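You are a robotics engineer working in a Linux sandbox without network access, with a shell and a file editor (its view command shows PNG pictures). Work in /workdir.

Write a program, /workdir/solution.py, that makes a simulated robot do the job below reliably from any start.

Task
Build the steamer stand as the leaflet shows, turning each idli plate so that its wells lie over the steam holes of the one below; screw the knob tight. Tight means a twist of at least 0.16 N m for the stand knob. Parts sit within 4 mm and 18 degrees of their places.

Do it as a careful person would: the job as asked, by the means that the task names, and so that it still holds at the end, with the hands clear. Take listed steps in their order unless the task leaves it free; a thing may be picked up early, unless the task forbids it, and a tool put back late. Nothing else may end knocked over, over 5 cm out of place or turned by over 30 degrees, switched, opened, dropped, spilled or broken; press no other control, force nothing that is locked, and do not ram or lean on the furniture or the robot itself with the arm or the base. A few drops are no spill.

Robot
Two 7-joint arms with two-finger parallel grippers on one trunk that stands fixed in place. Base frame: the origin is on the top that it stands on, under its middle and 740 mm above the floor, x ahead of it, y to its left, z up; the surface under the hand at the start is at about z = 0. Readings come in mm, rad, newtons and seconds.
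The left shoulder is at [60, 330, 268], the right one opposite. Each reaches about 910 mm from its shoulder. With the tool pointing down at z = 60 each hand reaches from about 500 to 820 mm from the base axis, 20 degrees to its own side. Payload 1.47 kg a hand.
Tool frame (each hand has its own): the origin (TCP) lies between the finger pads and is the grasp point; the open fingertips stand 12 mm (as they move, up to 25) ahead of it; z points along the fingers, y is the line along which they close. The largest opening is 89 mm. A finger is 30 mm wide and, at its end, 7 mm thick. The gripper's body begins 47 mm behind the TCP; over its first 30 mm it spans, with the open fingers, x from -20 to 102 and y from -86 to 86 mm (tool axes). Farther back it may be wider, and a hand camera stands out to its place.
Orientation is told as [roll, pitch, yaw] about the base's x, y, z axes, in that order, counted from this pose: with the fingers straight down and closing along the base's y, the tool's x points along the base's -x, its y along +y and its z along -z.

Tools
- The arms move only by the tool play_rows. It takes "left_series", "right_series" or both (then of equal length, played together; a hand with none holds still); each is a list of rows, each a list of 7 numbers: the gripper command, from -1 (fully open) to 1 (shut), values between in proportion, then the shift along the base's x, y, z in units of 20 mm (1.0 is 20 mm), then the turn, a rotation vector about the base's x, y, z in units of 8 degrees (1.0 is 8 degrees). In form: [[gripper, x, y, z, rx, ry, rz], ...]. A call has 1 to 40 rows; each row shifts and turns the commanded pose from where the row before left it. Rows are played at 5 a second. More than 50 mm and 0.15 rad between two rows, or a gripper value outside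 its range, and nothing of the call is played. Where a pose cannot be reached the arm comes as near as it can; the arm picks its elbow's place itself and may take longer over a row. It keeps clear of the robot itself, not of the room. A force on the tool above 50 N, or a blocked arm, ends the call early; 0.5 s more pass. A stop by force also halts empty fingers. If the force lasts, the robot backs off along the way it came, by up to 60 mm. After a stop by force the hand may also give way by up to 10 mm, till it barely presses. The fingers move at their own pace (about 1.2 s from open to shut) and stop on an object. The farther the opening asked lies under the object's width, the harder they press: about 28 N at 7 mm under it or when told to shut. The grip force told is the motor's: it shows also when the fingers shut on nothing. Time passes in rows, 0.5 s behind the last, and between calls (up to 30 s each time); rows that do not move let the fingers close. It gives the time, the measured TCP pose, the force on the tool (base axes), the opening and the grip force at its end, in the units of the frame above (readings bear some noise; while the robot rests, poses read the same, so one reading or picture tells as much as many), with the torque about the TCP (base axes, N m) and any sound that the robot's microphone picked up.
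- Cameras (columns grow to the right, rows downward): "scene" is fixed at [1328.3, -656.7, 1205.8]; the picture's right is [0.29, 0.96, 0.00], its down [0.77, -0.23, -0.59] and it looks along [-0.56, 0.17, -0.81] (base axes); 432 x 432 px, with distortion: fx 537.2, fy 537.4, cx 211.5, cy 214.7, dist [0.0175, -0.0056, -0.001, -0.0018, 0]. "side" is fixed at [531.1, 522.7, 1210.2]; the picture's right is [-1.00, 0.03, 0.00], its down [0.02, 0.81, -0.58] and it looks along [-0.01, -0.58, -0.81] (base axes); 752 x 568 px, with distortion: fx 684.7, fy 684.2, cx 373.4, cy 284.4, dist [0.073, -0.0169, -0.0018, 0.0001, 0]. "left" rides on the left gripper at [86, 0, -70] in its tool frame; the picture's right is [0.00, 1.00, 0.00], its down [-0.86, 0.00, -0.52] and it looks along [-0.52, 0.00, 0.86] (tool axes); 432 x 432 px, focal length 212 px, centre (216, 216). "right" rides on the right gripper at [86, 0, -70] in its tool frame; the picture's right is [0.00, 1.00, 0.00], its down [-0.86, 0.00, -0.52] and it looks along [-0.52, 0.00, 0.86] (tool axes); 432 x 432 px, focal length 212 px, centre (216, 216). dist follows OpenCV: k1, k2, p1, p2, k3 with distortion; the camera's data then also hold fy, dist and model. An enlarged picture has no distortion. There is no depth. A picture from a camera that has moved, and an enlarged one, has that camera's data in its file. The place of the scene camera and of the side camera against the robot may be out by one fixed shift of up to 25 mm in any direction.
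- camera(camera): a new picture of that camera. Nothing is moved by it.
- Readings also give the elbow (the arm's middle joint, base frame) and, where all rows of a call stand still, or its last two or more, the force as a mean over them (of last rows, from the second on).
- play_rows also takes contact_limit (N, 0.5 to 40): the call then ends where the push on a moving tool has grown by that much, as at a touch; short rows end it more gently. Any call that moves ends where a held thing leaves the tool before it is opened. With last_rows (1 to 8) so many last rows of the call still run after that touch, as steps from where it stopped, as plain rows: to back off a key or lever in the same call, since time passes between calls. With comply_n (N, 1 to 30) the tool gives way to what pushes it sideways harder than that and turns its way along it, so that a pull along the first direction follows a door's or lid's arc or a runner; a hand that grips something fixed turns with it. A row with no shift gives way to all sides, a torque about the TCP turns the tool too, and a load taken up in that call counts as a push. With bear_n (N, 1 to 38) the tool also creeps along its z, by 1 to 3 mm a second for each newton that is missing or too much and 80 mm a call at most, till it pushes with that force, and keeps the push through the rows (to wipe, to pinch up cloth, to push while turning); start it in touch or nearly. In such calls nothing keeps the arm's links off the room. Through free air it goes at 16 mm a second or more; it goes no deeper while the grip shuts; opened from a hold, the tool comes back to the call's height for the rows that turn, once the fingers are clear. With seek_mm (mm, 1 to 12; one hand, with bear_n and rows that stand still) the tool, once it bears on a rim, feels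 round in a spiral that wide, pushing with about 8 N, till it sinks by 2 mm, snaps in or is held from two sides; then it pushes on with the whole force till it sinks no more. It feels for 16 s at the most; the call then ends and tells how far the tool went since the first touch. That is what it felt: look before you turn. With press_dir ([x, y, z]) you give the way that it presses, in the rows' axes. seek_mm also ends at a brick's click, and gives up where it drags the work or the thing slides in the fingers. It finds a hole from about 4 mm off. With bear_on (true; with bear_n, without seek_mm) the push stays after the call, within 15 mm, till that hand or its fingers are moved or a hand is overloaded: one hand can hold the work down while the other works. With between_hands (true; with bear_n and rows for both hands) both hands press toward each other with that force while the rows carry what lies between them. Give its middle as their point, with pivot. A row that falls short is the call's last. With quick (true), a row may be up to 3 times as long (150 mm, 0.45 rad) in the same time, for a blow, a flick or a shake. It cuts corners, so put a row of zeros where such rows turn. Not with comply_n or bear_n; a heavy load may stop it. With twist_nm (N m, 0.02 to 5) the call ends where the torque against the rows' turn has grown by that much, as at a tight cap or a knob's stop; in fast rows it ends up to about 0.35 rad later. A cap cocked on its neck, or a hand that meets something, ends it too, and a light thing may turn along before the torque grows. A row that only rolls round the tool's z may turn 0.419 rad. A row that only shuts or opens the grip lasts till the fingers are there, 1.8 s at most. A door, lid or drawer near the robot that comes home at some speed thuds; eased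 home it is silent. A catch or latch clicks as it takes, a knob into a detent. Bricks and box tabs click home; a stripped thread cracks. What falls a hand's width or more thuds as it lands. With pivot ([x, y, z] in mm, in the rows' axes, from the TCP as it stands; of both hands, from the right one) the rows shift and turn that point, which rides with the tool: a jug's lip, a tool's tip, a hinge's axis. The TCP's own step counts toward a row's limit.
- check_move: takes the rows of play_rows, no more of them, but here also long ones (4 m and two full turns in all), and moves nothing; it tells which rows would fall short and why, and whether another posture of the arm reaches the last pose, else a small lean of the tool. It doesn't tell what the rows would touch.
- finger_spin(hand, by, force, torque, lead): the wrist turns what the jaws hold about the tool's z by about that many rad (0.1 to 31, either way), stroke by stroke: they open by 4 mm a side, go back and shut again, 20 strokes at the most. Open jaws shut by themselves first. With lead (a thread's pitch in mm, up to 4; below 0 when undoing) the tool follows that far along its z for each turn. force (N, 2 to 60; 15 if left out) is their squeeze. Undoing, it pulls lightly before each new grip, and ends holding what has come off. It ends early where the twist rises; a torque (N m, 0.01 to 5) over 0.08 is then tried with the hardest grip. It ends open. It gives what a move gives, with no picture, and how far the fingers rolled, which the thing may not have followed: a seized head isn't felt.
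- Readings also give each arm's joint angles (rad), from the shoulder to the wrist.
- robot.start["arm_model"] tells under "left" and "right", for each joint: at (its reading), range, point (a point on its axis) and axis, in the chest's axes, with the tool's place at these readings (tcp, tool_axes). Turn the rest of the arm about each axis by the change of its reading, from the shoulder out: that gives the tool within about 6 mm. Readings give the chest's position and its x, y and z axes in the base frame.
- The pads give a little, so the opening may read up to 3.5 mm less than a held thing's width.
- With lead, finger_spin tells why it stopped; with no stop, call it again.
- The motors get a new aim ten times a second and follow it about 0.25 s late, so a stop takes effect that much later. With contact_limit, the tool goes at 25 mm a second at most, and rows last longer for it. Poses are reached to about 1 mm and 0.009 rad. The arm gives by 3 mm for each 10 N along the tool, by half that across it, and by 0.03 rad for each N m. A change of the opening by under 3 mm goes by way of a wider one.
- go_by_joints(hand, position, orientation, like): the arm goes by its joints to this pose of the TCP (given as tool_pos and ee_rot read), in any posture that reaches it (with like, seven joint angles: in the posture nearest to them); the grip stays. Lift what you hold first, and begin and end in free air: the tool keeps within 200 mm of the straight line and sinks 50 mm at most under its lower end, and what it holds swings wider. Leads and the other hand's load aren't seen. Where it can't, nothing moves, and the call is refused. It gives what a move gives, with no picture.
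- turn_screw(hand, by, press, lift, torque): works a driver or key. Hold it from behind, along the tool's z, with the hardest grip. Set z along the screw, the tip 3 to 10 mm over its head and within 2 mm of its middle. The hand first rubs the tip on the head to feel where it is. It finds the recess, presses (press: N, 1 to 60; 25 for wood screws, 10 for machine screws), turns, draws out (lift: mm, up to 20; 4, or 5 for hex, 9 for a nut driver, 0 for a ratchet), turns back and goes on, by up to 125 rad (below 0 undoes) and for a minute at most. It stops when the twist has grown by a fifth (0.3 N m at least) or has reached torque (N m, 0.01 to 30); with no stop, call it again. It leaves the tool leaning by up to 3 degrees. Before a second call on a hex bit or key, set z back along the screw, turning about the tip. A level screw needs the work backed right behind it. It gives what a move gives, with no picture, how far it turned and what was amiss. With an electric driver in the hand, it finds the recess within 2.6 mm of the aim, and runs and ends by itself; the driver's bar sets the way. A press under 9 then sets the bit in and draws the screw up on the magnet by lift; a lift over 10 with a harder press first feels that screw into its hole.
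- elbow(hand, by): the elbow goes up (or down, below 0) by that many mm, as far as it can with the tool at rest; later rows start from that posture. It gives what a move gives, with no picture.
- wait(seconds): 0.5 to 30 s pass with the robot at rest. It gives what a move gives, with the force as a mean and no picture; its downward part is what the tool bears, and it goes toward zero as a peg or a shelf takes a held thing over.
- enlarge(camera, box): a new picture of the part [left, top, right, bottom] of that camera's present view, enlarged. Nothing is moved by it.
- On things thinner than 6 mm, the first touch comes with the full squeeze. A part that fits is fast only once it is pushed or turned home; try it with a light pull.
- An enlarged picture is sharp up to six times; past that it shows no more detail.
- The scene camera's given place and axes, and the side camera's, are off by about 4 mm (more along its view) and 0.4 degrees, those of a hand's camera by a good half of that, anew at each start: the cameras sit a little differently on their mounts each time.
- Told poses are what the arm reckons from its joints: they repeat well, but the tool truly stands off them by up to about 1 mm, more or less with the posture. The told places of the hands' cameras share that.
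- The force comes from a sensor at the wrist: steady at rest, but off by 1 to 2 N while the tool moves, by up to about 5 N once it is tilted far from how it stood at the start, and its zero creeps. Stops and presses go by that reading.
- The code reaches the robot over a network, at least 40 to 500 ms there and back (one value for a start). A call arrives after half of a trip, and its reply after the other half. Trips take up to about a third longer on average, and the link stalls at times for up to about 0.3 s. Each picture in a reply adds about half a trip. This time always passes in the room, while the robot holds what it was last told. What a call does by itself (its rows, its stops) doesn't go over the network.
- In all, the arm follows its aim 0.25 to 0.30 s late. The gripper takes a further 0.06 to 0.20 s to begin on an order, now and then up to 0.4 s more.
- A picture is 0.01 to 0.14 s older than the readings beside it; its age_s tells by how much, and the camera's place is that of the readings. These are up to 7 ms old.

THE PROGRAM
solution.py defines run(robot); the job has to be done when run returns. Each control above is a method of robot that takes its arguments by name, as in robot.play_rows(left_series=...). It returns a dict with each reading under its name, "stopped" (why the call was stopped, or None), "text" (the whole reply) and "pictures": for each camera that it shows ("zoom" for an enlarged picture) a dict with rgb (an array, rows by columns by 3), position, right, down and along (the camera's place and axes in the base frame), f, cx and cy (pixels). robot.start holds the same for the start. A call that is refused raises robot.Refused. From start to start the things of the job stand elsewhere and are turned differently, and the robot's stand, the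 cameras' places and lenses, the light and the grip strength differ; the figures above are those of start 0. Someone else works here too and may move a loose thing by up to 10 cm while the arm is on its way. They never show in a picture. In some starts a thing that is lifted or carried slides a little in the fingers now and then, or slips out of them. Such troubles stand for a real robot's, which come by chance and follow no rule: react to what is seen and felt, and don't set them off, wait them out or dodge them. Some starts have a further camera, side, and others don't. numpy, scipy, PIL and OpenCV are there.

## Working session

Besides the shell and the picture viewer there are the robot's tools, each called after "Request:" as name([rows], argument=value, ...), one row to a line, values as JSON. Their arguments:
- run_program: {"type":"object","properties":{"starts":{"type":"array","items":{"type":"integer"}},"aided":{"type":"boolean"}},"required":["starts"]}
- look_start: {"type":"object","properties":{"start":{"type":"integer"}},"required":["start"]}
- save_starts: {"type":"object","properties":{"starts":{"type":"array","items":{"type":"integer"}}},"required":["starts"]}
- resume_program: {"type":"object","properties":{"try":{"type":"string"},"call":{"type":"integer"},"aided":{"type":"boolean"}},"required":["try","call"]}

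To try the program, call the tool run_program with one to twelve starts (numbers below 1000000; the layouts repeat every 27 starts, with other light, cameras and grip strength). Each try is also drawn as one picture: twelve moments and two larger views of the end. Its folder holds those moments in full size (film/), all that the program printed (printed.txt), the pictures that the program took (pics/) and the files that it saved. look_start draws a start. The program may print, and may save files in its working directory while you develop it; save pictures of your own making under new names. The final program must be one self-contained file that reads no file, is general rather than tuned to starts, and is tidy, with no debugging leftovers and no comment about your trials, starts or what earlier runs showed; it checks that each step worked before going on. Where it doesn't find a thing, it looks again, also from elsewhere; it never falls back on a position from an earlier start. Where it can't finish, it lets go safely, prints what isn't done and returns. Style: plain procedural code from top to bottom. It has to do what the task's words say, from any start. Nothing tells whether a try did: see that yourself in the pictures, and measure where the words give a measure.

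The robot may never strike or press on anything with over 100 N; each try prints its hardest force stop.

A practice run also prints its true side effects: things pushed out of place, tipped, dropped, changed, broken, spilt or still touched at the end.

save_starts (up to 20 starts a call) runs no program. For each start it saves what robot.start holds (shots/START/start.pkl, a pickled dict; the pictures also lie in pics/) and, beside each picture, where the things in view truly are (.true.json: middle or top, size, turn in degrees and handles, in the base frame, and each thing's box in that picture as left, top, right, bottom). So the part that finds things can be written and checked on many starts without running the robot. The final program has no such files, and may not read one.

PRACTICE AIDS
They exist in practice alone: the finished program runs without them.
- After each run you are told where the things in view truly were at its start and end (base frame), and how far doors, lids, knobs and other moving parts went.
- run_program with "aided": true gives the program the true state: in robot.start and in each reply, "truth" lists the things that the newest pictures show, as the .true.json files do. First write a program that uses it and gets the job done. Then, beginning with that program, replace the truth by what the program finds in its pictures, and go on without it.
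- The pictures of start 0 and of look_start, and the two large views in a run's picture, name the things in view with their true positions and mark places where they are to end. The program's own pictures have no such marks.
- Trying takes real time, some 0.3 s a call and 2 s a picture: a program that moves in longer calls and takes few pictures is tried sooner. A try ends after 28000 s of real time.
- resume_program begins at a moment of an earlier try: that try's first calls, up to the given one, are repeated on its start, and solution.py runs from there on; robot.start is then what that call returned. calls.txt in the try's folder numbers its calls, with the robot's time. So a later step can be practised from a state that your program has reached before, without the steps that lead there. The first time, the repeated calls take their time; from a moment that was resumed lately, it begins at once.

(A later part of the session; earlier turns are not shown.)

```bash
cd /workdir && mkdir -p dev view && cat > dev/list.py <<'E'
import json,glob,pickle,collections
for s in range(40):
    d=pickle.load(open(f'shots/{s}/start.pkl','rb'))
    th={}
    for f in glob.glob(f'shots/{s}/pics/*.true.json'):
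        for t in json.load(open(f))['things']:
            th[(t['name'],tuple(t['centre']))]=t
    print('==',s,list(d['pictures']),d['left_tool_pos'],d['right_tool_pos'],d['left_ee_rot'],d['right_ee_rot'],d['chest position'],d['pictures']['scene']['position'])
    if s<6 or s==27:
      for k in sorted(th):
        t=th[k];print('   ',t['name'],t['centre'],t['size'],t['yaw'],t['tilt'],{a:b for a,b in t.items() if a not in('name','centre','size','yaw','tilt','box')})
    else:
      print('    ',dict(collections.Counter((k[0],tuple(th[k]['size'])) for k in sorted(th))))
E
python3 dev/list.py
python3 -c "
from PIL import Image
for k in range(3):
  W=Image.new('RGB',(432*3,432*3))
  for i in range(9):
    W.paste(Image.open(f'shots/{k*9+i}/pics/000_scene.png'),(432*(i%3),432*(i//3)))
  W.save(f'view/scenes{k}.png')
"; python3 -c "import cv2,scipy,numpy;print(cv2.__version__,scipy.__version__,numpy.__version__)"; python3 -c "import torch"; python3 -c "import matplotlib"; which gcc
```

```text
== 0 ['scene', 'right', 'left', 'side'] [387.5, -56.4, 322.3] [401.7, -477.9, 273.5] [0.0, 0.002, 0.0] [0.0, 0.0, 0.0] [0.0, 0.2, 268.1] [1328.3 -656.7 1205.8]
    dhokla pan [676.0, -725.0, 23.0] [140.0, 140.0, 22.0] -152.0 10 {'foot_top_z': [-4.0, 49.0]}
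    dhokla pan [883.0, -596.0, 23.0] [140.0, 140.0, 22.0] 131.0 0 {'foot_top_z': [12.0, 34.0]}
    idli plate [182.0, -162.0, 24.0] [140.0, 140.0, 24.0] 35.0 0 {'foot_top_z': [12.0, 36.0]}
    idli plate [303.0, 31.0, 22.0] [140.0, 140.0, 24.0] 27.0 11 {'foot_top_z': [-7.0, 50.0]}
    idli plate [408.0, -203.0, 24.0] [140.0, 140.0, 24.0] 44.0 0 {'foot_top_z': [12.0, 36.0]}
    idli plate [554.0, -567.0, 24.0] [140.0, 140.0, 24.0] -134.0 0 {'foot_top_z': [12.0, 36.0]}
    long spacer [404.0, -480.0, 13.0] [18.0, 18.0, 26.0] 58.0 0 {'foot_top_z': [0.0, 26.0]}
    long spacer [638.0, -334.0, 13.0] [18.0, 18.0, 26.0] -113.0 0 {'foot_top_z': [0.0, 26.0]}
    long spacer [638.0, -247.0, 13.0] [18.0, 18.0, 26.0] -55.0 0 {'foot_top_z': [0.0, 26.0]}
    long spacer [660.0, -213.0, 13.0] [18.0, 18.0, 26.0] -104.0 0 {'foot_top_z': [0.0, 26.0]}
    plate board [341.0, -175.0, 6.0] [325.0, 325.0, 12.0] 135.0 0 {'foot_top_z': [0.0, 12.0]}
    short spacer [406.0, -335.0, 19.0] [18.0, 18.0, 14.0] 121.0 0 {'foot_top_z': [12.0, 26.0]}
    short spacer [602.0, -163.0, 7.0] [18.0, 18.0, 14.0] 45.0 0 {'foot_top_z': [0.0, 14.0]}
    stand knob [687.0, -270.0, 13.0] [33.0, 33.0, 26.0] 162.0 0 {'foot_top_z': [0.0, 27.0]}
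    steamer stand [501.0, -395.0, 107.0] [124.0, 124.0, 214.0] 130.0 0 {'foot_top_z': [0.0, 214.0]}
    steamer stand leaflet [283.0, -619.0, 133.0] [420.0, 193.0, 265.0] 123.0 0 {'foot_top_z': [0.0, 265.0]}
== 1 ['scene', 'right', 'left', 'side'] [461.9, -31.3, 333.0] [400.2, -500.6, 328.4] [0.0, 0.0, 0.002] [0.0, 0.002, 0.0] [-0.0, -0.1, 268.1] [1481.1 -762.7  986.4]
    dhokla pan [685.0, -741.0, 23.0] [140.0, 140.0, 22.0] -39.0 0 {'foot_top_z': [12.0, 34.0]}
    dhokla pan [844.0, -521.0, 23.0] [140.0, 140.0, 22.0] -79.0 0 {'foot_top_z': [12.0, 34.0]}
    idli plate [169.0, -170.0, 24.0] [140.0, 140.0, 24.0] 56.0 0 {'foot_top_z': [12.0, 36.0]}
    idli plate [274.0, 16.0, 21.0] [140.0, 140.0, 24.0] -136.0 11 {'foot_top_z': [-6.0, 48.0]}
    idli plate [327.0, -291.0, 24.0] [140.0, 140.0, 24.0] -8.0 0 {'foot_top_z': [12.0, 36.0]}
    idli plate [570.0, -532.0, 24.0] [140.0, 140.0, 24.0] 141.0 0 {'foot_top_z': [12.0, 36.0]}
    long spacer [435.0, -481.0, 13.0] [18.0, 18.0, 26.0] -167.0 0 {'foot_top_z': [0.0, 26.0]}
    long spacer [445.0, -36.0, 25.0] [18.0, 18.0, 26.0] -142.0 0 {'foot_top_z': [12.0, 38.0]}
    long spacer [619.0, -218.0, 13.0] [18.0, 18.0, 26.0] -14.0 0 {'foot_top_z': [0.0, 26.0]}
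    long spacer [734.0, -417.0, 25.0] [18.0, 18.0, 26.0] -165.0 0 {'foot_top_z': [12.0, 38.0]}
    plate board [343.0, -159.0, 6.0] [325.0, 325.0, 12.0] 135.0 0 {'foot_top_z': [0.0, 12.0]}
    short spacer [435.0, -213.0, 19.0] [18.0, 18.0, 14.0] 71.0 0 {'foot_top_z': [12.0, 26.0]}
    short spacer [727.0, -340.0, 19.0] [18.0, 18.0, 14.0] -135.0 0 {'foot_top_z': [12.0, 26.0]}
    stand knob [425.0, -422.0, 13.0] [33.0, 33.0, 26.0] -89.0 0 {'foot_top_z': [0.0, 27.0]}
    steamer stand [520.0, -357.0, 107.0] [124.0, 124.0, 214.0] 135.0 0 {'foot_top_z': [0.0, 214.0]}
    steamer stand leaflet [308.0, -636.0, 133.0] [420.0, 193.0, 265.0] 127.0 0 {'foot_top_z': [0.0, 265.0]}
== 2 ['scene', 'right', 'left', 'side'] [386.6, -62.5, 299.0] [360.2, -529.6, 338.5] [0.0, 0.0, 0.0] [0.0, 0.002, 0.0] [0.2, -0.1, 268.0] [1592.9 -529.6  975.3]
    dhokla pan [723.0, -652.0, 23.0] [140.0, 140.0, 22.0] -173.0 0 {'foot_top_z': [12.0, 34.0]}
    dhokla pan [871.0, -468.0, 23.0] [140.0, 140.0, 22.0] 132.0 0 {'foot_top_z': [12.0, 34.0]}
    idli plate [143.0, -112.0, 22.0] [140.0, 140.0, 24.0] -45.0 12 {'foot_top_z': [-8.0, 53.0]}
    idli plate [267.0, 23.0, 24.0] [140.0, 140.0, 24.0] 42.0 0 {'foot_top_z': [12.0, 36.0]}
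    idli plate [361.0, -180.0, 24.0] [140.0, 140.0, 24.0] 134.0 0 {'foot_top_z': [12.0, 36.0]}
    idli plate [627.0, -443.0, 24.0] [140.0, 140.0, 24.0] -39.0 0 {'foot_top_z': [12.0, 36.0]}
    long spacer [433.0, -351.0, 13.0] [18.0, 18.0, 26.0] -80.0 0 {'foot_top_z': [0.0, 26.0]}
    long spacer [562.0, -32.0, 8.0] [18.0, 18.0, 26.0] -44.0 90 {'foot_top_z': [-3.0, 20.0]}
    long spacer [586.0, -127.0, 13.0] [18.0, 18.0, 26.0] -95.0 0 {'foot_top_z': [0.0, 26.0]}
    long spacer [734.0, -390.0, 25.0] [18.0, 18.0, 26.0] 37.0 0 {'foot_top_z': [12.0, 38.0]}
    plate board [343.0, -88.0, 6.0] [325.0, 325.0, 12.0] 135.0 0 {'foot_top_z': [0.0, 12.0]}
    short spacer [239.0, -228.0, 7.0] [18.0, 18.0, 14.0] -131.0 0 {'foot_top_z': [0.0, 14.0]}
    short spacer [626.0, -172.0, 7.0] [18.0, 18.0, 14.0] 178.0 0 {'foot_top_z': [0.0, 14.0]}
    stand knob [471.0, -411.0, 13.0] [33.0, 33.0, 26.0] -89.0 0 {'foot_top_z': [0.0, 27.0]}
    steamer stand [535.0, -268.0, 107.0] [124.0, 124.0, 214.0] 66.0 0 {'foot_top_z': [0.0, 214.0]}
    steamer stand leaflet [282.0, -540.0, 133.0] [420.0, 193.0, 265.0] 143.0 0 {'foot_top_z': [0.0, 265.0]}
== 3 ['scene', 'right', 'left', 'side'] [388.2, -53.6, 337.9] [342.4, -482.3, 262.4] [-0.002, -0.002, 0.002] [0.002, 0.0, -0.002] [0.1, -0.2, 268.0] [1625.4 -730.   842.3]
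    dhokla pan [780.0, -700.0, 23.0] [140.0, 140.0, 22.0] -50.0 0 {'foot_top_z': [12.0, 34.0]}
    dhokla pan [869.0, -524.0, 23.0] [140.0, 140.0, 22.0] 109.0 0 {'foot_top_z': [12.0, 34.0]}
    idli plate [135.0, -178.0, 23.0] [140.0, 140.0, 24.0] 115.0 12 {'foot_top_z': [-9.0, 54.0]}
    idli plate [313.0, -7.0, 24.0] [140.0, 140.0, 24.0] 55.0 0 {'foot_top_z': [12.0, 36.0]}
    idli plate [328.0, -276.0, 24.0] [140.0, 140.0, 24.0] -177.0 0 {'foot_top_z': [12.0, 36.0]}
    idli plate [586.0, -548.0, 24.0] [140.0, 140.0, 24.0] 147.0 0 {'foot_top_z': [12.0, 36.0]}
    long spacer [415.0, -435.0, 13.0] [18.0, 18.0, 26.0] 79.0 0 {'foot_top_z': [0.0, 26.0]}
    long spacer [617.0, -286.0, 13.0] [18.0, 18.0, 26.0] 48.0 0 {'foot_top_z': [0.0, 26.0]}
    long spacer [669.0, -215.0, 13.0] [18.0, 18.0, 26.0] -179.0 0 {'foot_top_z': [0.0, 26.0]}
    long spacer [676.0, -415.0, 25.0] [18.0, 18.0, 26.0] 54.0 0 {'foot_top_z': [12.0, 38.0]}
    plate board [333.0, -156.0, 6.0] [325.0, 325.0, 12.0] 133.0 0 {'foot_top_z': [0.0, 12.0]}
    short spacer [565.0, -111.0, 7.0] [18.0, 18.0, 14.0] 158.0 0 {'foot_top_z': [0.0, 14.0]}
    short spacer [801.0, -342.0, 7.0] [18.0, 18.0, 14.0] 169.0 0 {'foot_top_z': [0.0, 14.0]}
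    stand knob [456.0, -176.0, 25.0] [33.0, 33.0, 26.0] -58.0 0 {'foot_top_z': [12.0, 39.0]}
    steamer stand [537.0, -359.0, 107.0] [124.0, 124.0, 214.0] 139.0 0 {'foot_top_z': [0.0, 214.0]}
    steamer stand leaflet [305.0, -635.0, 133.0] [420.0, 193.0, 265.0] 135.0 0 {'foot_top_z': [0.0, 265.0]}
== 4 ['scene', 'right', 'left', 'side'] [388.2, -50.5, 319.8] [435.2, -470.2, 252.5] [0.002, 0.0, 0.0] [0.0, 0.0, 0.0] [-0.0, 0.2, 267.9] [ 733.1 -433.1 1484.4]
    dhokla pan [701.0, -657.0, 23.0] [140.0, 140.0, 22.0] -106.0 0 {'foot_top_z': [12.0, 34.0]}
    dhokla pan [824.0, -451.0, 23.0] [140.0, 140.0, 22.0] 40.0 0 {'foot_top_z': [12.0, 34.0]}
    idli plate [223.0, -88.0, 24.0] [140.0, 140.0, 24.0] -130.0 0 {'foot_top_z': [12.0, 36.0]}
    idli plate [332.0, -239.0, 24.0] [140.0, 140.0, 24.0] 63.0 0 {'foot_top_z': [12.0, 36.0]}
    idli plate [343.0, 32.0, 24.0] [140.0, 140.0, 24.0] 160.0 0 {'foot_top_z': [12.0, 36.0]}
    idli plate [590.0, -478.0, 24.0] [140.0, 140.0, 24.0] 146.0 0 {'foot_top_z': [12.0, 36.0]}
    long spacer [425.0, -354.0, 13.0] [18.0, 18.0, 26.0] -155.0 0 {'foot_top_z': [0.0, 26.0]}
    long spacer [553.0, -151.0, 8.0] [18.0, 18.0, 26.0] 51.0 90 {'foot_top_z': [-3.0, 20.0]}
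    long spacer [641.0, -342.0, 25.0] [18.0, 18.0, 26.0] 3.0 0 {'foot_top_z': [12.0, 38.0]}
    long spacer [641.0, -281.0, 8.0] [18.0, 18.0, 26.0] 49.0 90 {'foot_top_z': [-3.0, 20.0]}
    plate board [343.0, -88.0, 6.0] [325.0, 325.0, 12.0] 135.0 0 {'foot_top_z': [0.0, 12.0]}
    short spacer [497.0, -397.0, 7.0] [18.0, 18.0, 14.0] 65.0 0 {'foot_top_z': [0.0, 14.0]}
    short spacer [527.0, -81.0, 19.0] [18.0, 18.0, 14.0] -4.0 0 {'foot_top_z': [12.0, 26.0]}
    stand knob [429.0, -89.0, 25.0] [33.0, 33.0, 26.0] 125.0 0 {'foot_top_z': [12.0, 39.0]}
    steamer stand [520.0, -286.0, 107.0] [124.0, 124.0, 214.0] 135.0 0 {'foot_top_z': [0.0, 214.0]}
    steamer stand leaflet [301.0, -530.0, 133.0] [420.0, 193.0, 265.0] 134.0 0 {'foot_top_z': [0.0, 265.0]}
== 5 ['scene', 'right', 'left', 'side'] [386.4, -64.6, 292.7] [364.4, -538.3, 307.8] [0.0, 0.0, 0.002] [-0.002, -0.002, -0.004] [-0.1, -0.1, 267.9] [1508.7 -570.6 1025.6]
    dhokla pan [714.0, -706.0, 23.0] [140.0, 140.0, 22.0] 110.0 0 {'foot_top_z': [12.0, 34.0]}
    dhokla pan [843.0, -555.0, 23.0] [140.0, 140.0, 22.0] -46.0 0 {'foot_top_z': [12.0, 34.0]}
    idli plate [136.0, -171.0, 22.0] [140.0, 140.0, 24.0] 65.0 11 {'foot_top_z': [-9.0, 53.0]}
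    idli plate [293.0, -9.0, 24.0] [140.0, 140.0, 24.0] 56.0 0 {'foot_top_z': [12.0, 36.0]}
    idli plate [364.0, -229.0, 24.0] [140.0, 140.0, 24.0] -127.0 0 {'foot_top_z': [12.0, 36.0]}
    idli plate [588.0, -533.0, 24.0] [140.0, 140.0, 24.0] 145.0 0 {'foot_top_z': [12.0, 36.0]}
    long spacer [442.0, -460.0, 13.0] [18.0, 18.0, 26.0] 93.0 0 {'foot_top_z': [0.0, 26.0]}
    long spacer [509.0, -51.0, 8.0] [18.0, 18.0, 26.0] 134.0 90 {'foot_top_z': [-3.0, 20.0]}
    long spacer [547.0, -214.0, 13.0] [18.0, 18.0, 26.0] 115.0 0 {'foot_top_z': [0.0, 26.0]}
    long spacer [735.0, -412.0, 25.0] [18.0, 18.0, 26.0] -21.0 0 {'foot_top_z': [12.0, 38.0]}
    plate board [328.0, -142.0, 6.0] [325.0, 325.0, 12.0] 135.0 0 {'foot_top_z': [0.0, 12.0]}
    short spacer [371.0, -89.0, 19.0] [18.0, 18.0, 14.0] 162.0 0 {'foot_top_z': [12.0, 26.0]}
    short spacer [618.0, -295.0, 7.0] [18.0, 18.0, 14.0] -2.0 0 {'foot_top_z': [0.0, 14.0]}
    stand knob [638.0, -411.0, 25.0] [33.0, 33.0, 26.0] 98.0 0 {'foot_top_z': [12.0, 39.0]}
    steamer stand [485.0, -334.0, 107.0] [124.0, 124.0, 214.0] 131.0 0 {'foot_top_z': [0.0, 214.0]}
    steamer stand leaflet [343.0, -657.0, 133.0] [420.0, 193.0, 265.0] 131.0 0 {'foot_top_z': [0.0, 265.0]}
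== 6 ['scene', 'right', 'left', 'side'] [388.3, -53.8, 328.0] [358.2, -491.4, 353.7] [0.002, 0.0, 0.002] [0.0, 0.0, 0.0] [0.0, 0.0, 268.1] [1286.4 -554.5  843. ]
     {('dhokla pan', (140.0, 140.0, 22.0)): 2, ('idli plate', (140.0, 140.0, 24.0)): 4, ('long spacer', (18.0, 18.0, 26.0)): 4, ('plate board', (325.0, 325.0, 12.0)): 1, ('short spacer', (18.0, 18.0, 14.0)): 2, ('stand knob', (33.0, 33.0, 26.0)): 1, ('steamer stand', (124.0, 124.0, 214.0)): 1, ('steamer stand leaflet', (420.0, 193.0, 265.0)): 1}
== 7 ['scene', 'right', 'left', 'side'] [462.7, -12.2, 284.6] [352.1, -519.3, 259.5] [0.0, 0.0, 0.0] [0.0, 0.0, 0.002] [0.1, -0.1, 268.0] [1292.3 -444.6  836.6]
     {('dhokla pan', (140.0, 140.0, 22.0)): 2, ('idli plate', (140.0, 140.0, 24.0)): 4, ('long spacer', (18.0, 18.0, 26.0)): 4, ('plate board', (325.0, 325.0, 12.0)): 1, ('short spacer', (18.0, 18.0, 14.0)): 2, ('stand knob', (33.0, 33.0, 26.0)): 1, ('steamer stand', (124.0, 124.0, 214.0)): 1, ('steamer stand leaflet', (420.0, 193.0, 265.0)): 1}
== 8 ['scene', 'right', 'left', 'side'] [460.3, -47.3, 228.9] [347.2, -487.1, 358.8] [0.0, 0.0, 0.0] [0.0, 0.0, 0.0] [0.2, -0.1, 267.9] [1303.1 -442.9 1227.4]
     {('dhokla pan', (140.0, 140.0, 22.0)): 2, ('idli plate', (140.0, 140.0, 24.0)): 4, ('long spacer', (18.0, 18.0, 26.0)): 4, ('plate board', (325.0, 325.0, 12.0)): 1, ('short spacer', (18.0, 18.0, 14.0)): 2, ('stand knob', (33.0, 33.0, 26.0)): 1, ('steamer stand', (124.0, 124.0, 214.0)): 1, ('steamer stand leaflet', (420.0, 193.0, 265.0)): 1}
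== 9 ['scene', 'right', 'left', 'side'] [454.5, -85.4, 249.8] [367.4, -471.1, 341.0] [0.0, 0.002, 0.002] [0.0, 0.0, 0.0] [-0.1, -0.0, 268.1] [1438.2 -573.6 1241.3]
     {('dhokla pan', (140.0, 140.0, 22.0)): 2, ('idli plate', (140.0, 140.0, 24.0)): 4, ('long spacer', (18.0, 18.0, 26.0)): 4, ('plate board', (325.0, 325.0, 12.0)): 1, ('short spacer', (18.0, 18.0, 14.0)): 2, ('stand knob', (33.0, 33.0, 26.0)): 1, ('steamer stand', (124.0, 124.0, 214.0)): 1, ('steamer stand leaflet', (420.0, 193.0, 265.0)): 1}
== 10 ['scene', 'right', 'left', 'side'] [516.5, 20.5, 275.6] [414.1, -489.8, 347.0] [-0.004, -0.002, 0.0] [0.0, 0.0, 0.0] [0.1, -0.0, 268.0] [ 837.1 -190.8 1109.9]
     {('dhokla pan', (140.0, 140.0, 22.0)): 2, ('idli plate', (140.0, 140.0, 24.0)): 4, ('long spacer', (18.0, 18.0, 26.0)): 4, ('plate board', (325.0, 325.0, 12.0)): 1, ('short spacer', (18.0, 18.0, 14.0)): 2, ('stand knob', (33.0, 33.0, 26.0)): 1, ('steamer stand', (124.0, 124.0, 214.0)): 1, ('steamer stand leaflet', (420.0, 193.0, 265.0)): 1}
== 11 ['scene', 'right', 'left', 'side'] [454.5, -85.7, 263.7] [372.5, -521.6, 301.5] [0.0, 0.0, 0.0] [0.0, 0.0, 0.0] [-0.0, 0.0, 268.0] [1786.7 -271.1  848.1]
     {('dhokla pan', (140.0, 140.0, 22.0)): 2, ('idli plate', (140.0, 140.0, 24.0)): 4, ('long spacer', (18.0, 18.0, 26.0)): 4, ('plate board', (325.0, 325.0, 12.0)): 1, ('short spacer', (18.0, 18.0, 14.0)): 2, ('stand knob', (33.0, 33.0, 26.0)): 1, ('steamer stand', (124.0, 124.0, 214.0)): 1, ('steamer stand leaflet', (420.0, 193.0, 265.0)): 1}
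== 12 ['scene', 'right', 'left', 'side'] [389.5, -42.0, 294.8] [455.1, -484.9, 267.0] [0.0, -0.002, 0.0] [0.002, 0.003, 0.002] [-0.0, 0.1, 268.1] [1635.7 -705.4  814.9]
     {('dhokla pan', (140.0, 140.0, 22.0)): 2, ('idli plate', (140.0, 140.0, 24.0)): 4, ('long spacer', (18.0, 18.0, 26.0)): 4, ('plate board', (325.0, 325.0, 12.0)): 1, ('short spacer', (18.0, 18.0, 14.0)): 2, ('stand knob', (33.0, 33.0, 26.0)): 1, ('steamer stand', (124.0, 124.0, 214.0)): 1, ('steamer stand leaflet', (420.0, 193.0, 265.0)): 1}
== 13 ['scene', 'right', 'left', 'side'] [390.1, -35.4, 298.8] [356.0, -533.0, 341.5] [0.0, 0.0, 0.002] [0.0, 0.002, 0.002] [0.0, 0.1, 267.9] [ 613.1   -3.6 1177.7]
     {('dhokla pan', (140.0, 140.0, 22.0)): 2, ('idli plate', (140.0, 140.0, 24.0)): 4, ('long spacer', (18.0, 18.0, 26.0)): 4, ('plate board', (325.0, 325.0, 12.0)): 1, ('short spacer', (18.0, 18.0, 14.0)): 2, ('stand knob', (33.0, 33.0, 26.0)): 1, ('steamer stand', (124.0, 124.0, 214.0)): 1, ('steamer stand leaflet', (420.0, 193.0, 265.0)): 1}
== 14 ['scene', 'right', 'left', 'side'] [462.3, -27.2, 253.7] [349.2, -517.6, 358.4] [0.0, 0.0, 0.0] [0.0, 0.0, 0.002] [0.0, 0.1, 268.1] [1406.7 -642.7 1139.1]
     {('dhokla pan', (140.0, 140.0, 22.0)): 2, ('idli plate', (140.0, 140.0, 24.0)): 4, ('long spacer', (18.0, 18.0, 26.0)): 4, ('plate board', (325.0, 325.0, 12.0)): 1, ('short spacer', (18.0, 18.0, 14.0)): 2, ('stand knob', (33.0, 33.0, 26.0)): 1, ('steamer stand', (124.0, 124.0, 214.0)): 1, ('steamer stand leaflet', (420.0, 193.0, 265.0)): 1}
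== 15 ['scene', 'right', 'left', 'side'] [461.1, -39.6, 227.7] [388.4, -509.7, 334.1] [0.0, 0.0, 0.002] [0.0, 0.0, 0.002] [-0.1, 0.2, 268.0] [ 869.2 -314.2 1140.3]
     {('dhokla pan', (140.0, 140.0, 22.0)): 2, ('idli plate', (140.0, 140.0, 24.0)): 4, ('long spacer', (18.0, 18.0, 26.0)): 4, ('plate board', (325.0, 325.0, 12.0)): 1, ('short spacer', (18.0, 18.0, 14.0)): 2, ('stand knob', (33.0, 33.0, 26.0)): 1, ('steamer stand', (124.0, 124.0, 214.0)): 1, ('steamer stand leaflet', (420.0, 193.0, 265.0)): 1}
== 16 ['scene', 'right', 'left', 'side'] [390.6, -29.2, 320.2] [301.1, -421.9, 259.7] [-0.002, 0.0, 0.0] [-0.001, -0.002, 0.0] [0.0, 0.1, 268.0] [1567.2 -602.8 1054.8]
     {('dhokla pan', (140.0, 140.0, 22.0)): 2, ('idli plate', (140.0, 140.0, 24.0)): 4, ('long spacer', (18.0, 18.0, 26.0)): 4, ('plate board', (325.0, 325.0, 12.0)): 1, ('short spacer', (18.0, 18.0, 14.0)): 2, ('stand knob', (33.0, 33.0, 26.0)): 1, ('steamer stand', (124.0, 124.0, 214.0)): 1, ('steamer stand leaflet', (420.0, 193.0, 265.0)): 1}
== 17 ['scene', 'right', 'left', 'side'] [458.6, -58.5, 227.8] [439.5, -466.4, 270.9] [0.0, 0.0, 0.0] [0.0, 0.0, -0.002] [-0.2, -0.1, 268.1] [ 629.5 -101.5 1143.6]
     {('dhokla pan', (140.0, 140.0, 22.0)): 2, ('idli plate', (140.0, 140.0, 24.0)): 4, ('long spacer', (18.0, 18.0, 26.0)): 4, ('plate board', (325.0, 325.0, 12.0)): 1, ('short spacer', (18.0, 18.0, 14.0)): 2, ('stand knob', (33.0, 33.0, 26.0)): 1, ('steamer stand', (124.0, 124.0, 214.0)): 1, ('steamer stand leaflet', (420.0, 193.0, 265.0)): 1}
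== 18 ['scene', 'right', 'left', 'side'] [462.7, -0.0, 284.4] [334.8, -495.2, 303.4] [0.0, 0.0, 0.0] [0.0, 0.0, 0.0] [0.0, 0.0, 268.1] [1167.4 -514.7  902.2]
     {('dhokla pan', (140.0, 140.0, 22.0)): 2, ('idli plate', (140.0, 140.0, 24.0)): 4, ('long spacer', (18.0, 18.0, 26.0)): 4, ('plate board', (325.0, 325.0, 12.0)): 1, ('short spacer', (18.0, 18.0, 14.0)): 2, ('stand knob', (33.0, 33.0, 26.0)): 1, ('steamer stand', (124.0, 124.0, 214.0)): 1, ('steamer stand leaflet', (420.0, 193.0, 265.0)): 1}
== 19 ['scene', 'right', 'left', 'side'] [462.0, -29.0, 329.7] [433.1, -472.3, 264.9] [0.002, 0.0, 0.002] [0.0, 0.0, 0.0] [0.1, -0.2, 268.0] [1416.  -677.3 1024. ]
     {('dhokla pan', (140.0, 140.0, 22.0)): 2, ('idli plate', (140.0, 140.0, 24.0)): 4, ('long spacer', (18.0, 18.0, 26.0)): 4, ('plate board', (325.0, 325.0, 12.0)): 1, ('short spacer', (18.0, 18.0, 14.0)): 2, ('stand knob', (33.0, 33.0, 26.0)): 1, ('steamer stand', (124.0, 124.0, 214.0)): 1, ('steamer stand leaflet', (420.0, 193.0, 265.0)): 1}
== 20 ['scene', 'right', 'left', 'side'] [462.6, -21.7, 352.3] [345.5, -512.0, 359.0] [0.0, 0.0, 0.002] [0.002, 0.0, 0.0] [0.0, -0.0, 268.0] [1541.9 -557.9 1117.9]
     {('dhokla pan', (140.0, 140.0, 22.0)): 2, ('idli plate', (140.0, 140.0, 24.0)): 4, ('long spacer', (18.0, 18.0, 26.0)): 4, ('plate board', (325.0, 325.0, 12.0)): 1, ('short spacer', (18.0, 18.0, 14.0)): 2, ('stand knob', (33.0, 33.0, 26.0)): 1, ('steamer stand', (124.0, 124.0, 214.0)): 1, ('steamer stand leaflet', (420.0, 193.0, 265.0)): 1}
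== 21 ['scene', 'right', 'left', 'side'] [577.0, 52.9, 262.5] [447.6, -458.7, 251.8] [0.0, 0.0, -0.002] [0.003, 0.0, -0.005] [0.1, 0.1, 267.9] [1203.  -468.7  918.6]
     {('dhokla pan', (140.0, 140.0, 22.0)): 2, ('idli plate', (140.0, 140.0, 24.0)): 4, ('long spacer', (18.0, 18.0, 26.0)): 4, ('plate board', (325.0, 325.0, 12.0)): 1, ('short spacer', (18.0, 18.0, 14.0)): 2, ('stand knob', (33.0, 33.0, 26.0)): 1, ('steamer stand', (124.0, 124.0, 214.0)): 1, ('steamer stand leaflet', (420.0, 193.0, 265.0)): 1}
== 22 ['scene', 'right', 'left', 'side'] [387.1, -59.3, 294.3] [664.7, -330.0, 215.5] [0.0, 0.0, 0.0] [-0.002, 0.002, 0.0] [-0.1, -0.1, 268.2] [  898.9 -1280.2  1019.3]
     {('dhokla pan', (140.0, 140.0, 22.0)): 2, ('idli plate', (140.0, 140.0, 24.0)): 4, ('long spacer', (18.0, 18.0, 26.0)): 4, ('pan board', (325.0, 325.0, 12.0)): 1, ('plate board', (325.0, 325.0, 12.0)): 1, ('short spacer', (18.0, 18.0, 14.0)): 2, ('stand knob', (33.0, 33.0, 26.0)): 1, ('steamer stand', (124.0, 124.0, 214.0)): 1}
== 23 ['scene', 'right', 'left', 'side'] [389.9, -39.9, 311.6] [378.7, -517.0, 301.8] [-0.001, -0.002, 0.002] [0.0, 0.0, 0.001] [-0.1, 0.0, 268.1] [584.3 481.4 766.8]
     {('dhokla pan', (140.0, 140.0, 22.0)): 2, ('idli plate', (140.0, 140.0, 24.0)): 4, ('long spacer', (18.0, 18.0, 26.0)): 4, ('plate board', (325.0, 325.0, 12.0)): 1, ('short spacer', (18.0, 18.0, 14.0)): 2, ('stand knob', (33.0, 33.0, 26.0)): 1, ('steamer stand', (124.0, 124.0, 214.0)): 1, ('steamer stand leaflet', (420.0, 193.0, 265.0)): 1}
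== 24 ['scene', 'right', 'left', 'side'] [389.6, -36.3, 288.8] [401.8, -499.2, 285.1] [0.0, 0.0, 0.0] [0.0, 0.0, 0.0] [0.0, 0.0, 268.2] [ 665.     1.4 1086.3]
     {('dhokla pan', (140.0, 140.0, 22.0)): 2, ('idli plate', (140.0, 140.0, 24.0)): 4, ('long spacer', (18.0, 18.0, 26.0)): 4, ('plate board', (325.0, 325.0, 12.0)): 1, ('short spacer', (18.0, 18.0, 14.0)): 2, ('stand knob', (33.0, 33.0, 26.0)): 1, ('steamer stand', (124.0, 124.0, 214.0)): 1, ('steamer stand leaflet', (420.0, 193.0, 265.0)): 1}
== 25 ['scene', 'right', 'left', 'side'] [463.0, 9.9, 304.3] [409.4, -492.9, 272.8] [0.0, 0.0, 0.0] [0.0, 0.0, 0.0] [-0.1, -0.0, 267.9] [1216.2 -275.7  877.8]
     {('dhokla pan', (140.0, 140.0, 22.0)): 2, ('idli plate', (140.0, 140.0, 24.0)): 4, ('long spacer', (18.0, 18.0, 26.0)): 4, ('plate board', (325.0, 325.0, 12.0)): 1, ('short spacer', (18.0, 18.0, 14.0)): 2, ('stand knob', (33.0, 33.0, 26.0)): 1, ('steamer stand', (124.0, 124.0, 214.0)): 1, ('steamer stand leaflet', (420.0, 193.0, 265.0)): 1}
== 26 ['scene', 'right', 'left', 'side'] [462.0, -29.7, 261.1] [432.9, -471.7, 301.4] [0.0, 0.0, 0.0] [0.002, 0.002, 0.002] [-0.1, -0.0, 268.0] [1600.  -462.8  945.4]
     {('dhokla pan', (140.0, 140.0, 22.0)): 2, ('idli plate', (140.0, 140.0, 24.0)): 4, ('long spacer', (18.0, 18.0, 26.0)): 4, ('plate board', (325.0, 325.0, 12.0)): 1, ('short spacer', (18.0, 18.0, 14.0)): 2, ('stand knob', (33.0, 33.0, 26.0)): 1, ('steamer stand', (124.0, 124.0, 214.0)): 1, ('steamer stand leaflet', (420.0, 193.0, 265.0)): 1}
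== 27 ['scene', 'right', 'left', 'side'] [390.5, -32.1, 285.4] [370.7, -489.2, 325.6] [0.0, 0.0, 0.002] [0.0, 0.0, 0.0] [0.0, -0.0, 268.2] [682.2 398.2 828.9]
    dhokla pan [676.0, -725.0, 23.0] [140.0, 140.0, 22.0] -152.0 10 {'foot_top_z': [-4.0, 49.0]}
    dhokla pan [883.0, -596.0, 23.0] [140.0, 140.0, 22.0] 131.0 0 {'foot_top_z': [12.0, 34.0]}
    idli plate [182.0, -162.0, 24.0] [140.0, 140.0, 24.0] 35.0 0 {'foot_top_z': [12.0, 36.0]}
    idli plate [303.0, 31.0, 22.0] [140.0, 140.0, 24.0] 27.0 11 {'foot_top_z': [-7.0, 50.0]}
    idli plate [408.0, -203.0, 24.0] [140.0, 140.0, 24.0] 44.0 0 {'foot_top_z': [12.0, 36.0]}
    idli plate [554.0, -567.0, 24.0] [140.0, 140.0, 24.0] -134.0 0 {'foot_top_z': [12.0, 36.0]}
    long spacer [404.0, -480.0, 13.0] [18.0, 18.0, 26.0] 58.0 0 {'foot_top_z': [0.0, 26.0]}
    long spacer [638.0, -334.0, 13.0] [18.0, 18.0, 26.0] -113.0 0 {'foot_top_z': [0.0, 26.0]}
    long spacer [638.0, -247.0, 13.0] [18.0, 18.0, 26.0] -55.0 0 {'foot_top_z': [0.0, 26.0]}
    long spacer [660.0, -213.0, 13.0] [18.0, 18.0, 26.0] -104.0 0 {'foot_top_z': [0.0, 26.0]}
    plate board [341.0, -175.0, 6.0] [325.0, 325.0, 12.0] 135.0 0 {'foot_top_z': [0.0, 12.0]}
    short spacer [406.0, -335.0, 19.0] [18.0, 18.0, 14.0] 121.0 0 {'foot_top_z': [12.0, 26.0]}
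    short spacer [602.0, -163.0, 7.0] [18.0, 18.0, 14.0] 45.0 0 {'foot_top_z': [0.0, 14.0]}
    stand knob [687.0, -270.0, 13.0] [33.0, 33.0, 26.0] 162.0 0 {'foot_top_z': [0.0, 27.0]}
    steamer stand [501.0, -395.0, 107.0] [124.0, 124.0, 214.0] 130.0 0 {'foot_top_z': [0.0, 214.0]}
    steamer stand leaflet [283.0, -619.0, 133.0] [420.0, 193.0, 265.0] 123.0 0 {'foot_top_z': [0.0, 265.0]}
== 28 ['scene', 'right', 'left', 'side'] [385.4, -69.4, 328.4] [363.5, -530.1, 332.2] [0.0, 0.0, 0.0] [0.0, 0.0, 0.0] [-0.1, -0.1, 268.1] [1436.3 -625.7 1092.7]
     {('dhokla pan', (140.0, 140.0, 22.0)): 2, ('idli plate', (140.0, 140.0, 24.0)): 4, ('long spacer', (18.0, 18.0, 26.0)): 4, ('plate board', (325.0, 325.0, 12.0)): 1, ('short spacer', (18.0, 18.0, 14.0)): 2, ('stand knob', (33.0, 33.0, 26.0)): 1, ('steamer stand', (124.0, 124.0, 214.0)): 1, ('steamer stand leaflet', (420.0, 193.0, 265.0)): 1}
== 29 ['scene', 'right', 'left', 'side'] [462.2, -5.0, 255.3] [362.4, -373.7, 332.6] [0.0, 0.0, 0.0] [0.0, 0.0, -0.002] [0.0, 0.1, 267.9] [1463.5 -387.2 1159.5]
     {('dhokla pan', (140.0, 140.0, 22.0)): 2, ('idli plate', (140.0, 140.0, 24.0)): 4, ('long spacer', (18.0, 18.0, 26.0)): 4, ('plate board', (325.0, 325.0, 12.0)): 1, ('short spacer', (18.0, 18.0, 14.0)): 2, ('stand knob', (33.0, 33.0, 26.0)): 1, ('steamer stand', (124.0, 124.0, 214.0)): 1, ('steamer stand leaflet', (420.0, 193.0, 265.0)): 1}
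== 30 ['scene', 'right', 'left', 'side'] [389.7, -38.9, 304.5] [413.6, -489.3, 303.1] [0.0, 0.0, 0.002] [0.0, 0.0, 0.0] [0.1, 0.1, 267.9] [1676.8 -616.8  813.3]
     {('dhokla pan', (140.0, 140.0, 22.0)): 2, ('idli plate', (140.0, 140.0, 24.0)): 4, ('long spacer', (18.0, 18.0, 26.0)): 4, ('plate board', (325.0, 325.0, 12.0)): 1, ('short spacer', (18.0, 18.0, 14.0)): 2, ('stand knob', (33.0, 33.0, 26.0)): 1, ('steamer stand', (124.0, 124.0, 214.0)): 1, ('steamer stand leaflet', (420.0, 193.0, 265.0)): 1}
== 31 ['scene', 'right', 'left', 'side'] [462.6, -11.9, 256.2] [377.2, -517.7, 311.7] [0.0, 0.0, 0.0] [0.0, 0.0, 0.002] [0.0, 0.1, 268.0] [1246.3 -465.4  806.8]
     {('dhokla pan', (140.0, 140.0, 22.0)): 2, ('idli plate', (140.0, 140.0, 24.0)): 4, ('long spacer', (18.0, 18.0, 26.0)): 4, ('plate board', (325.0, 325.0, 12.0)): 1, ('short spacer', (18.0, 18.0, 14.0)): 2, ('stand knob', (33.0, 33.0, 26.0)): 1, ('steamer stand', (124.0, 124.0, 214.0)): 1, ('steamer stand leaflet', (420.0, 193.0, 265.0)): 1}
== 32 ['scene', 'right', 'left', 'side'] [454.5, -88.5, 284.5] [411.8, -491.3, 253.9] [0.0, 0.0, 0.002] [-0.002, -0.002, 0.002] [0.0, 0.0, 268.0] [1441.6 -688.6 1063. ]
     {('dhokla pan', (140.0, 140.0, 22.0)): 2, ('idli plate', (140.0, 140.0, 24.0)): 4, ('long spacer', (18.0, 18.0, 26.0)): 4, ('plate board', (325.0, 325.0, 12.0)): 1, ('short spacer', (18.0, 18.0, 14.0)): 2, ('stand knob', (33.0, 33.0, 26.0)): 1, ('steamer stand', (124.0, 124.0, 214.0)): 1, ('steamer stand leaflet', (420.0, 193.0, 265.0)): 1}
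== 33 ['scene', 'right', 'left', 'side'] [462.5, -11.3, 292.2] [319.7, -470.3, 301.0] [0.0, 0.0, 0.0] [0.004, 0.0, -0.002] [0.0, 0.0, 267.9] [1356.8 -438.1 1283.4]
     {('dhokla pan', (140.0, 140.0, 22.0)): 2, ('idli plate', (140.0, 140.0, 24.0)): 4, ('long spacer', (18.0, 18.0, 26.0)): 4, ('plate board', (325.0, 325.0, 12.0)): 1, ('short spacer', (18.0, 18.0, 14.0)): 2, ('stand knob', (33.0, 33.0, 26.0)): 1, ('steamer stand', (124.0, 124.0, 214.0)): 1, ('steamer stand leaflet', (420.0, 193.0, 265.0)): 1}
== 34 ['scene', 'right', 'left', 'side'] [456.3, -78.8, 265.7] [381.9, -484.2, 288.5] [0.0, 0.0, 0.0] [0.0, 0.0, 0.0] [0.1, 0.0, 268.0] [1314.8 -689.8  713.8]
     {('dhokla pan', (140.0, 140.0, 22.0)): 2, ('idli plate', (140.0, 140.0, 24.0)): 4, ('long spacer', (18.0, 18.0, 26.0)): 4, ('plate board', (325.0, 325.0, 12.0)): 1, ('short spacer', (18.0, 18.0, 14.0)): 2, ('stand knob', (33.0, 33.0, 26.0)): 1, ('steamer stand', (124.0, 124.0, 214.0)): 1, ('steamer stand leaflet', (420.0, 193.0, 265.0)): 1}
== 35 ['scene', 'right', 'left', 'side'] [388.8, -43.5, 321.6] [335.6, -444.5, 349.9] [0.0, 0.001, 0.001] [0.0, 0.0, 0.0] [-0.2, 0.0, 268.0] [624.1 511.  630.9]
     {('dhokla pan', (140.0, 140.0, 22.0)): 2, ('idli plate', (140.0, 140.0, 24.0)): 4, ('long spacer', (18.0, 18.0, 26.0)): 4, ('plate board', (325.0, 325.0, 12.0)): 1, ('short spacer', (18.0, 18.0, 14.0)): 2, ('stand knob', (33.0, 33.0, 26.0)): 1, ('steamer stand', (124.0, 124.0, 214.0)): 1, ('steamer stand leaflet', (420.0, 193.0, 265.0)): 1}
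== 36 ['scene', 'right', 'left', 'side'] [529.1, -15.0, 284.5] [417.5, -485.9, 275.1] [0.0, 0.0, 0.0] [0.0, 0.0, 0.001] [-0.1, -0.1, 268.0] [1289.1 -447.1  936.4]
     {('dhokla pan', (140.0, 140.0, 22.0)): 2, ('idli plate', (140.0, 140.0, 24.0)): 4, ('long spacer', (18.0, 18.0, 26.0)): 4, ('plate board', (325.0, 325.0, 12.0)): 1, ('short spacer', (18.0, 18.0, 14.0)): 2, ('stand knob', (33.0, 33.0, 26.0)): 1, ('steamer stand', (124.0, 124.0, 214.0)): 1, ('steamer stand leaflet', (420.0, 193.0, 265.0)): 1}
== 37 ['scene', 'right', 'left', 'side'] [460.9, -41.2, 227.6] [472.6, -441.2, 307.5] [0.0, 0.0, 0.0] [0.0, -0.001, -0.002] [-0.2, 0.0, 268.0] [ 722.1  -88.6 1478. ]
     {('dhokla pan', (140.0, 140.0, 22.0)): 2, ('idli plate', (140.0, 140.0, 24.0)): 4, ('long spacer', (18.0, 18.0, 26.0)): 4, ('plate board', (325.0, 325.0, 12.0)): 1, ('short spacer', (18.0, 18.0, 14.0)): 2, ('stand knob', (33.0, 33.0, 26.0)): 1, ('steamer stand', (124.0, 124.0, 214.0)): 1, ('steamer stand leaflet', (420.0, 193.0, 265.0)): 1}
== 38 ['scene', 'right', 'left', 'side'] [462.1, -25.8, 313.4] [392.9, -512.8, 358.1] [0.0, 0.0, 0.0] [0.0, 0.0, 0.0] [-0.1, -0.0, 268.0] [1407.3 -170.4  793.9]
     {('dhokla pan', (140.0, 140.0, 22.0)): 2, ('idli plate', (140.0, 140.0, 24.0)): 4, ('long spacer', (18.0, 18.0, 26.0)): 4, ('plate board', (325.0, 325.0, 12.0)): 1, ('short spacer', (18.0, 18.0, 14.0)): 2, ('stand knob', (33.0, 33.0, 26.0)): 1, ('steamer stand', (124.0, 124.0, 214.0)): 1, ('steamer stand leaflet', (420.0, 193.0, 265.0)): 1}
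== 39 ['scene', 'right', 'left', 'side'] [460.4, -46.5, 228.5] [354.6, -438.7, 358.1] [0.0, 0.0, -0.002] [0.0, 0.002, 0.0] [0.0, 0.1, 267.9] [1328.4 -545.3 1220.9]
     {('dhokla pan', (140.0, 140.0, 22.0)): 2, ('idli plate', (140.0, 140.0, 24.0)): 4, ('long spacer', (18.0, 18.0, 26.0)): 4, ('plate board', (325.0, 325.0, 12.0)): 1, ('short spacer', (18.0, 18.0, 14.0)): 2, ('stand knob', (33.0, 33.0, 26.0)): 1, ('steamer stand', (124.0, 124.0, 214.0)): 1, ('steamer stand leaflet', (420.0, 193.0, 265.0)): 1}
4.12.0 1.16.1 2.3.5Traceback (most recent call last):
  File "<string>", line 1, in <module>
    import torch
ModuleNotFoundError: No module named 'torch'
Traceback (most recent call last):
  File "<string>", line 1, in <module>
    import matplotlib
ModuleNotFoundError: No module named 'matplotlib'
which: no gcc in (/usr/local/sbin:/usr/local/bin:/usr/sbin:/usr/bin:/sbin:/bin)
```

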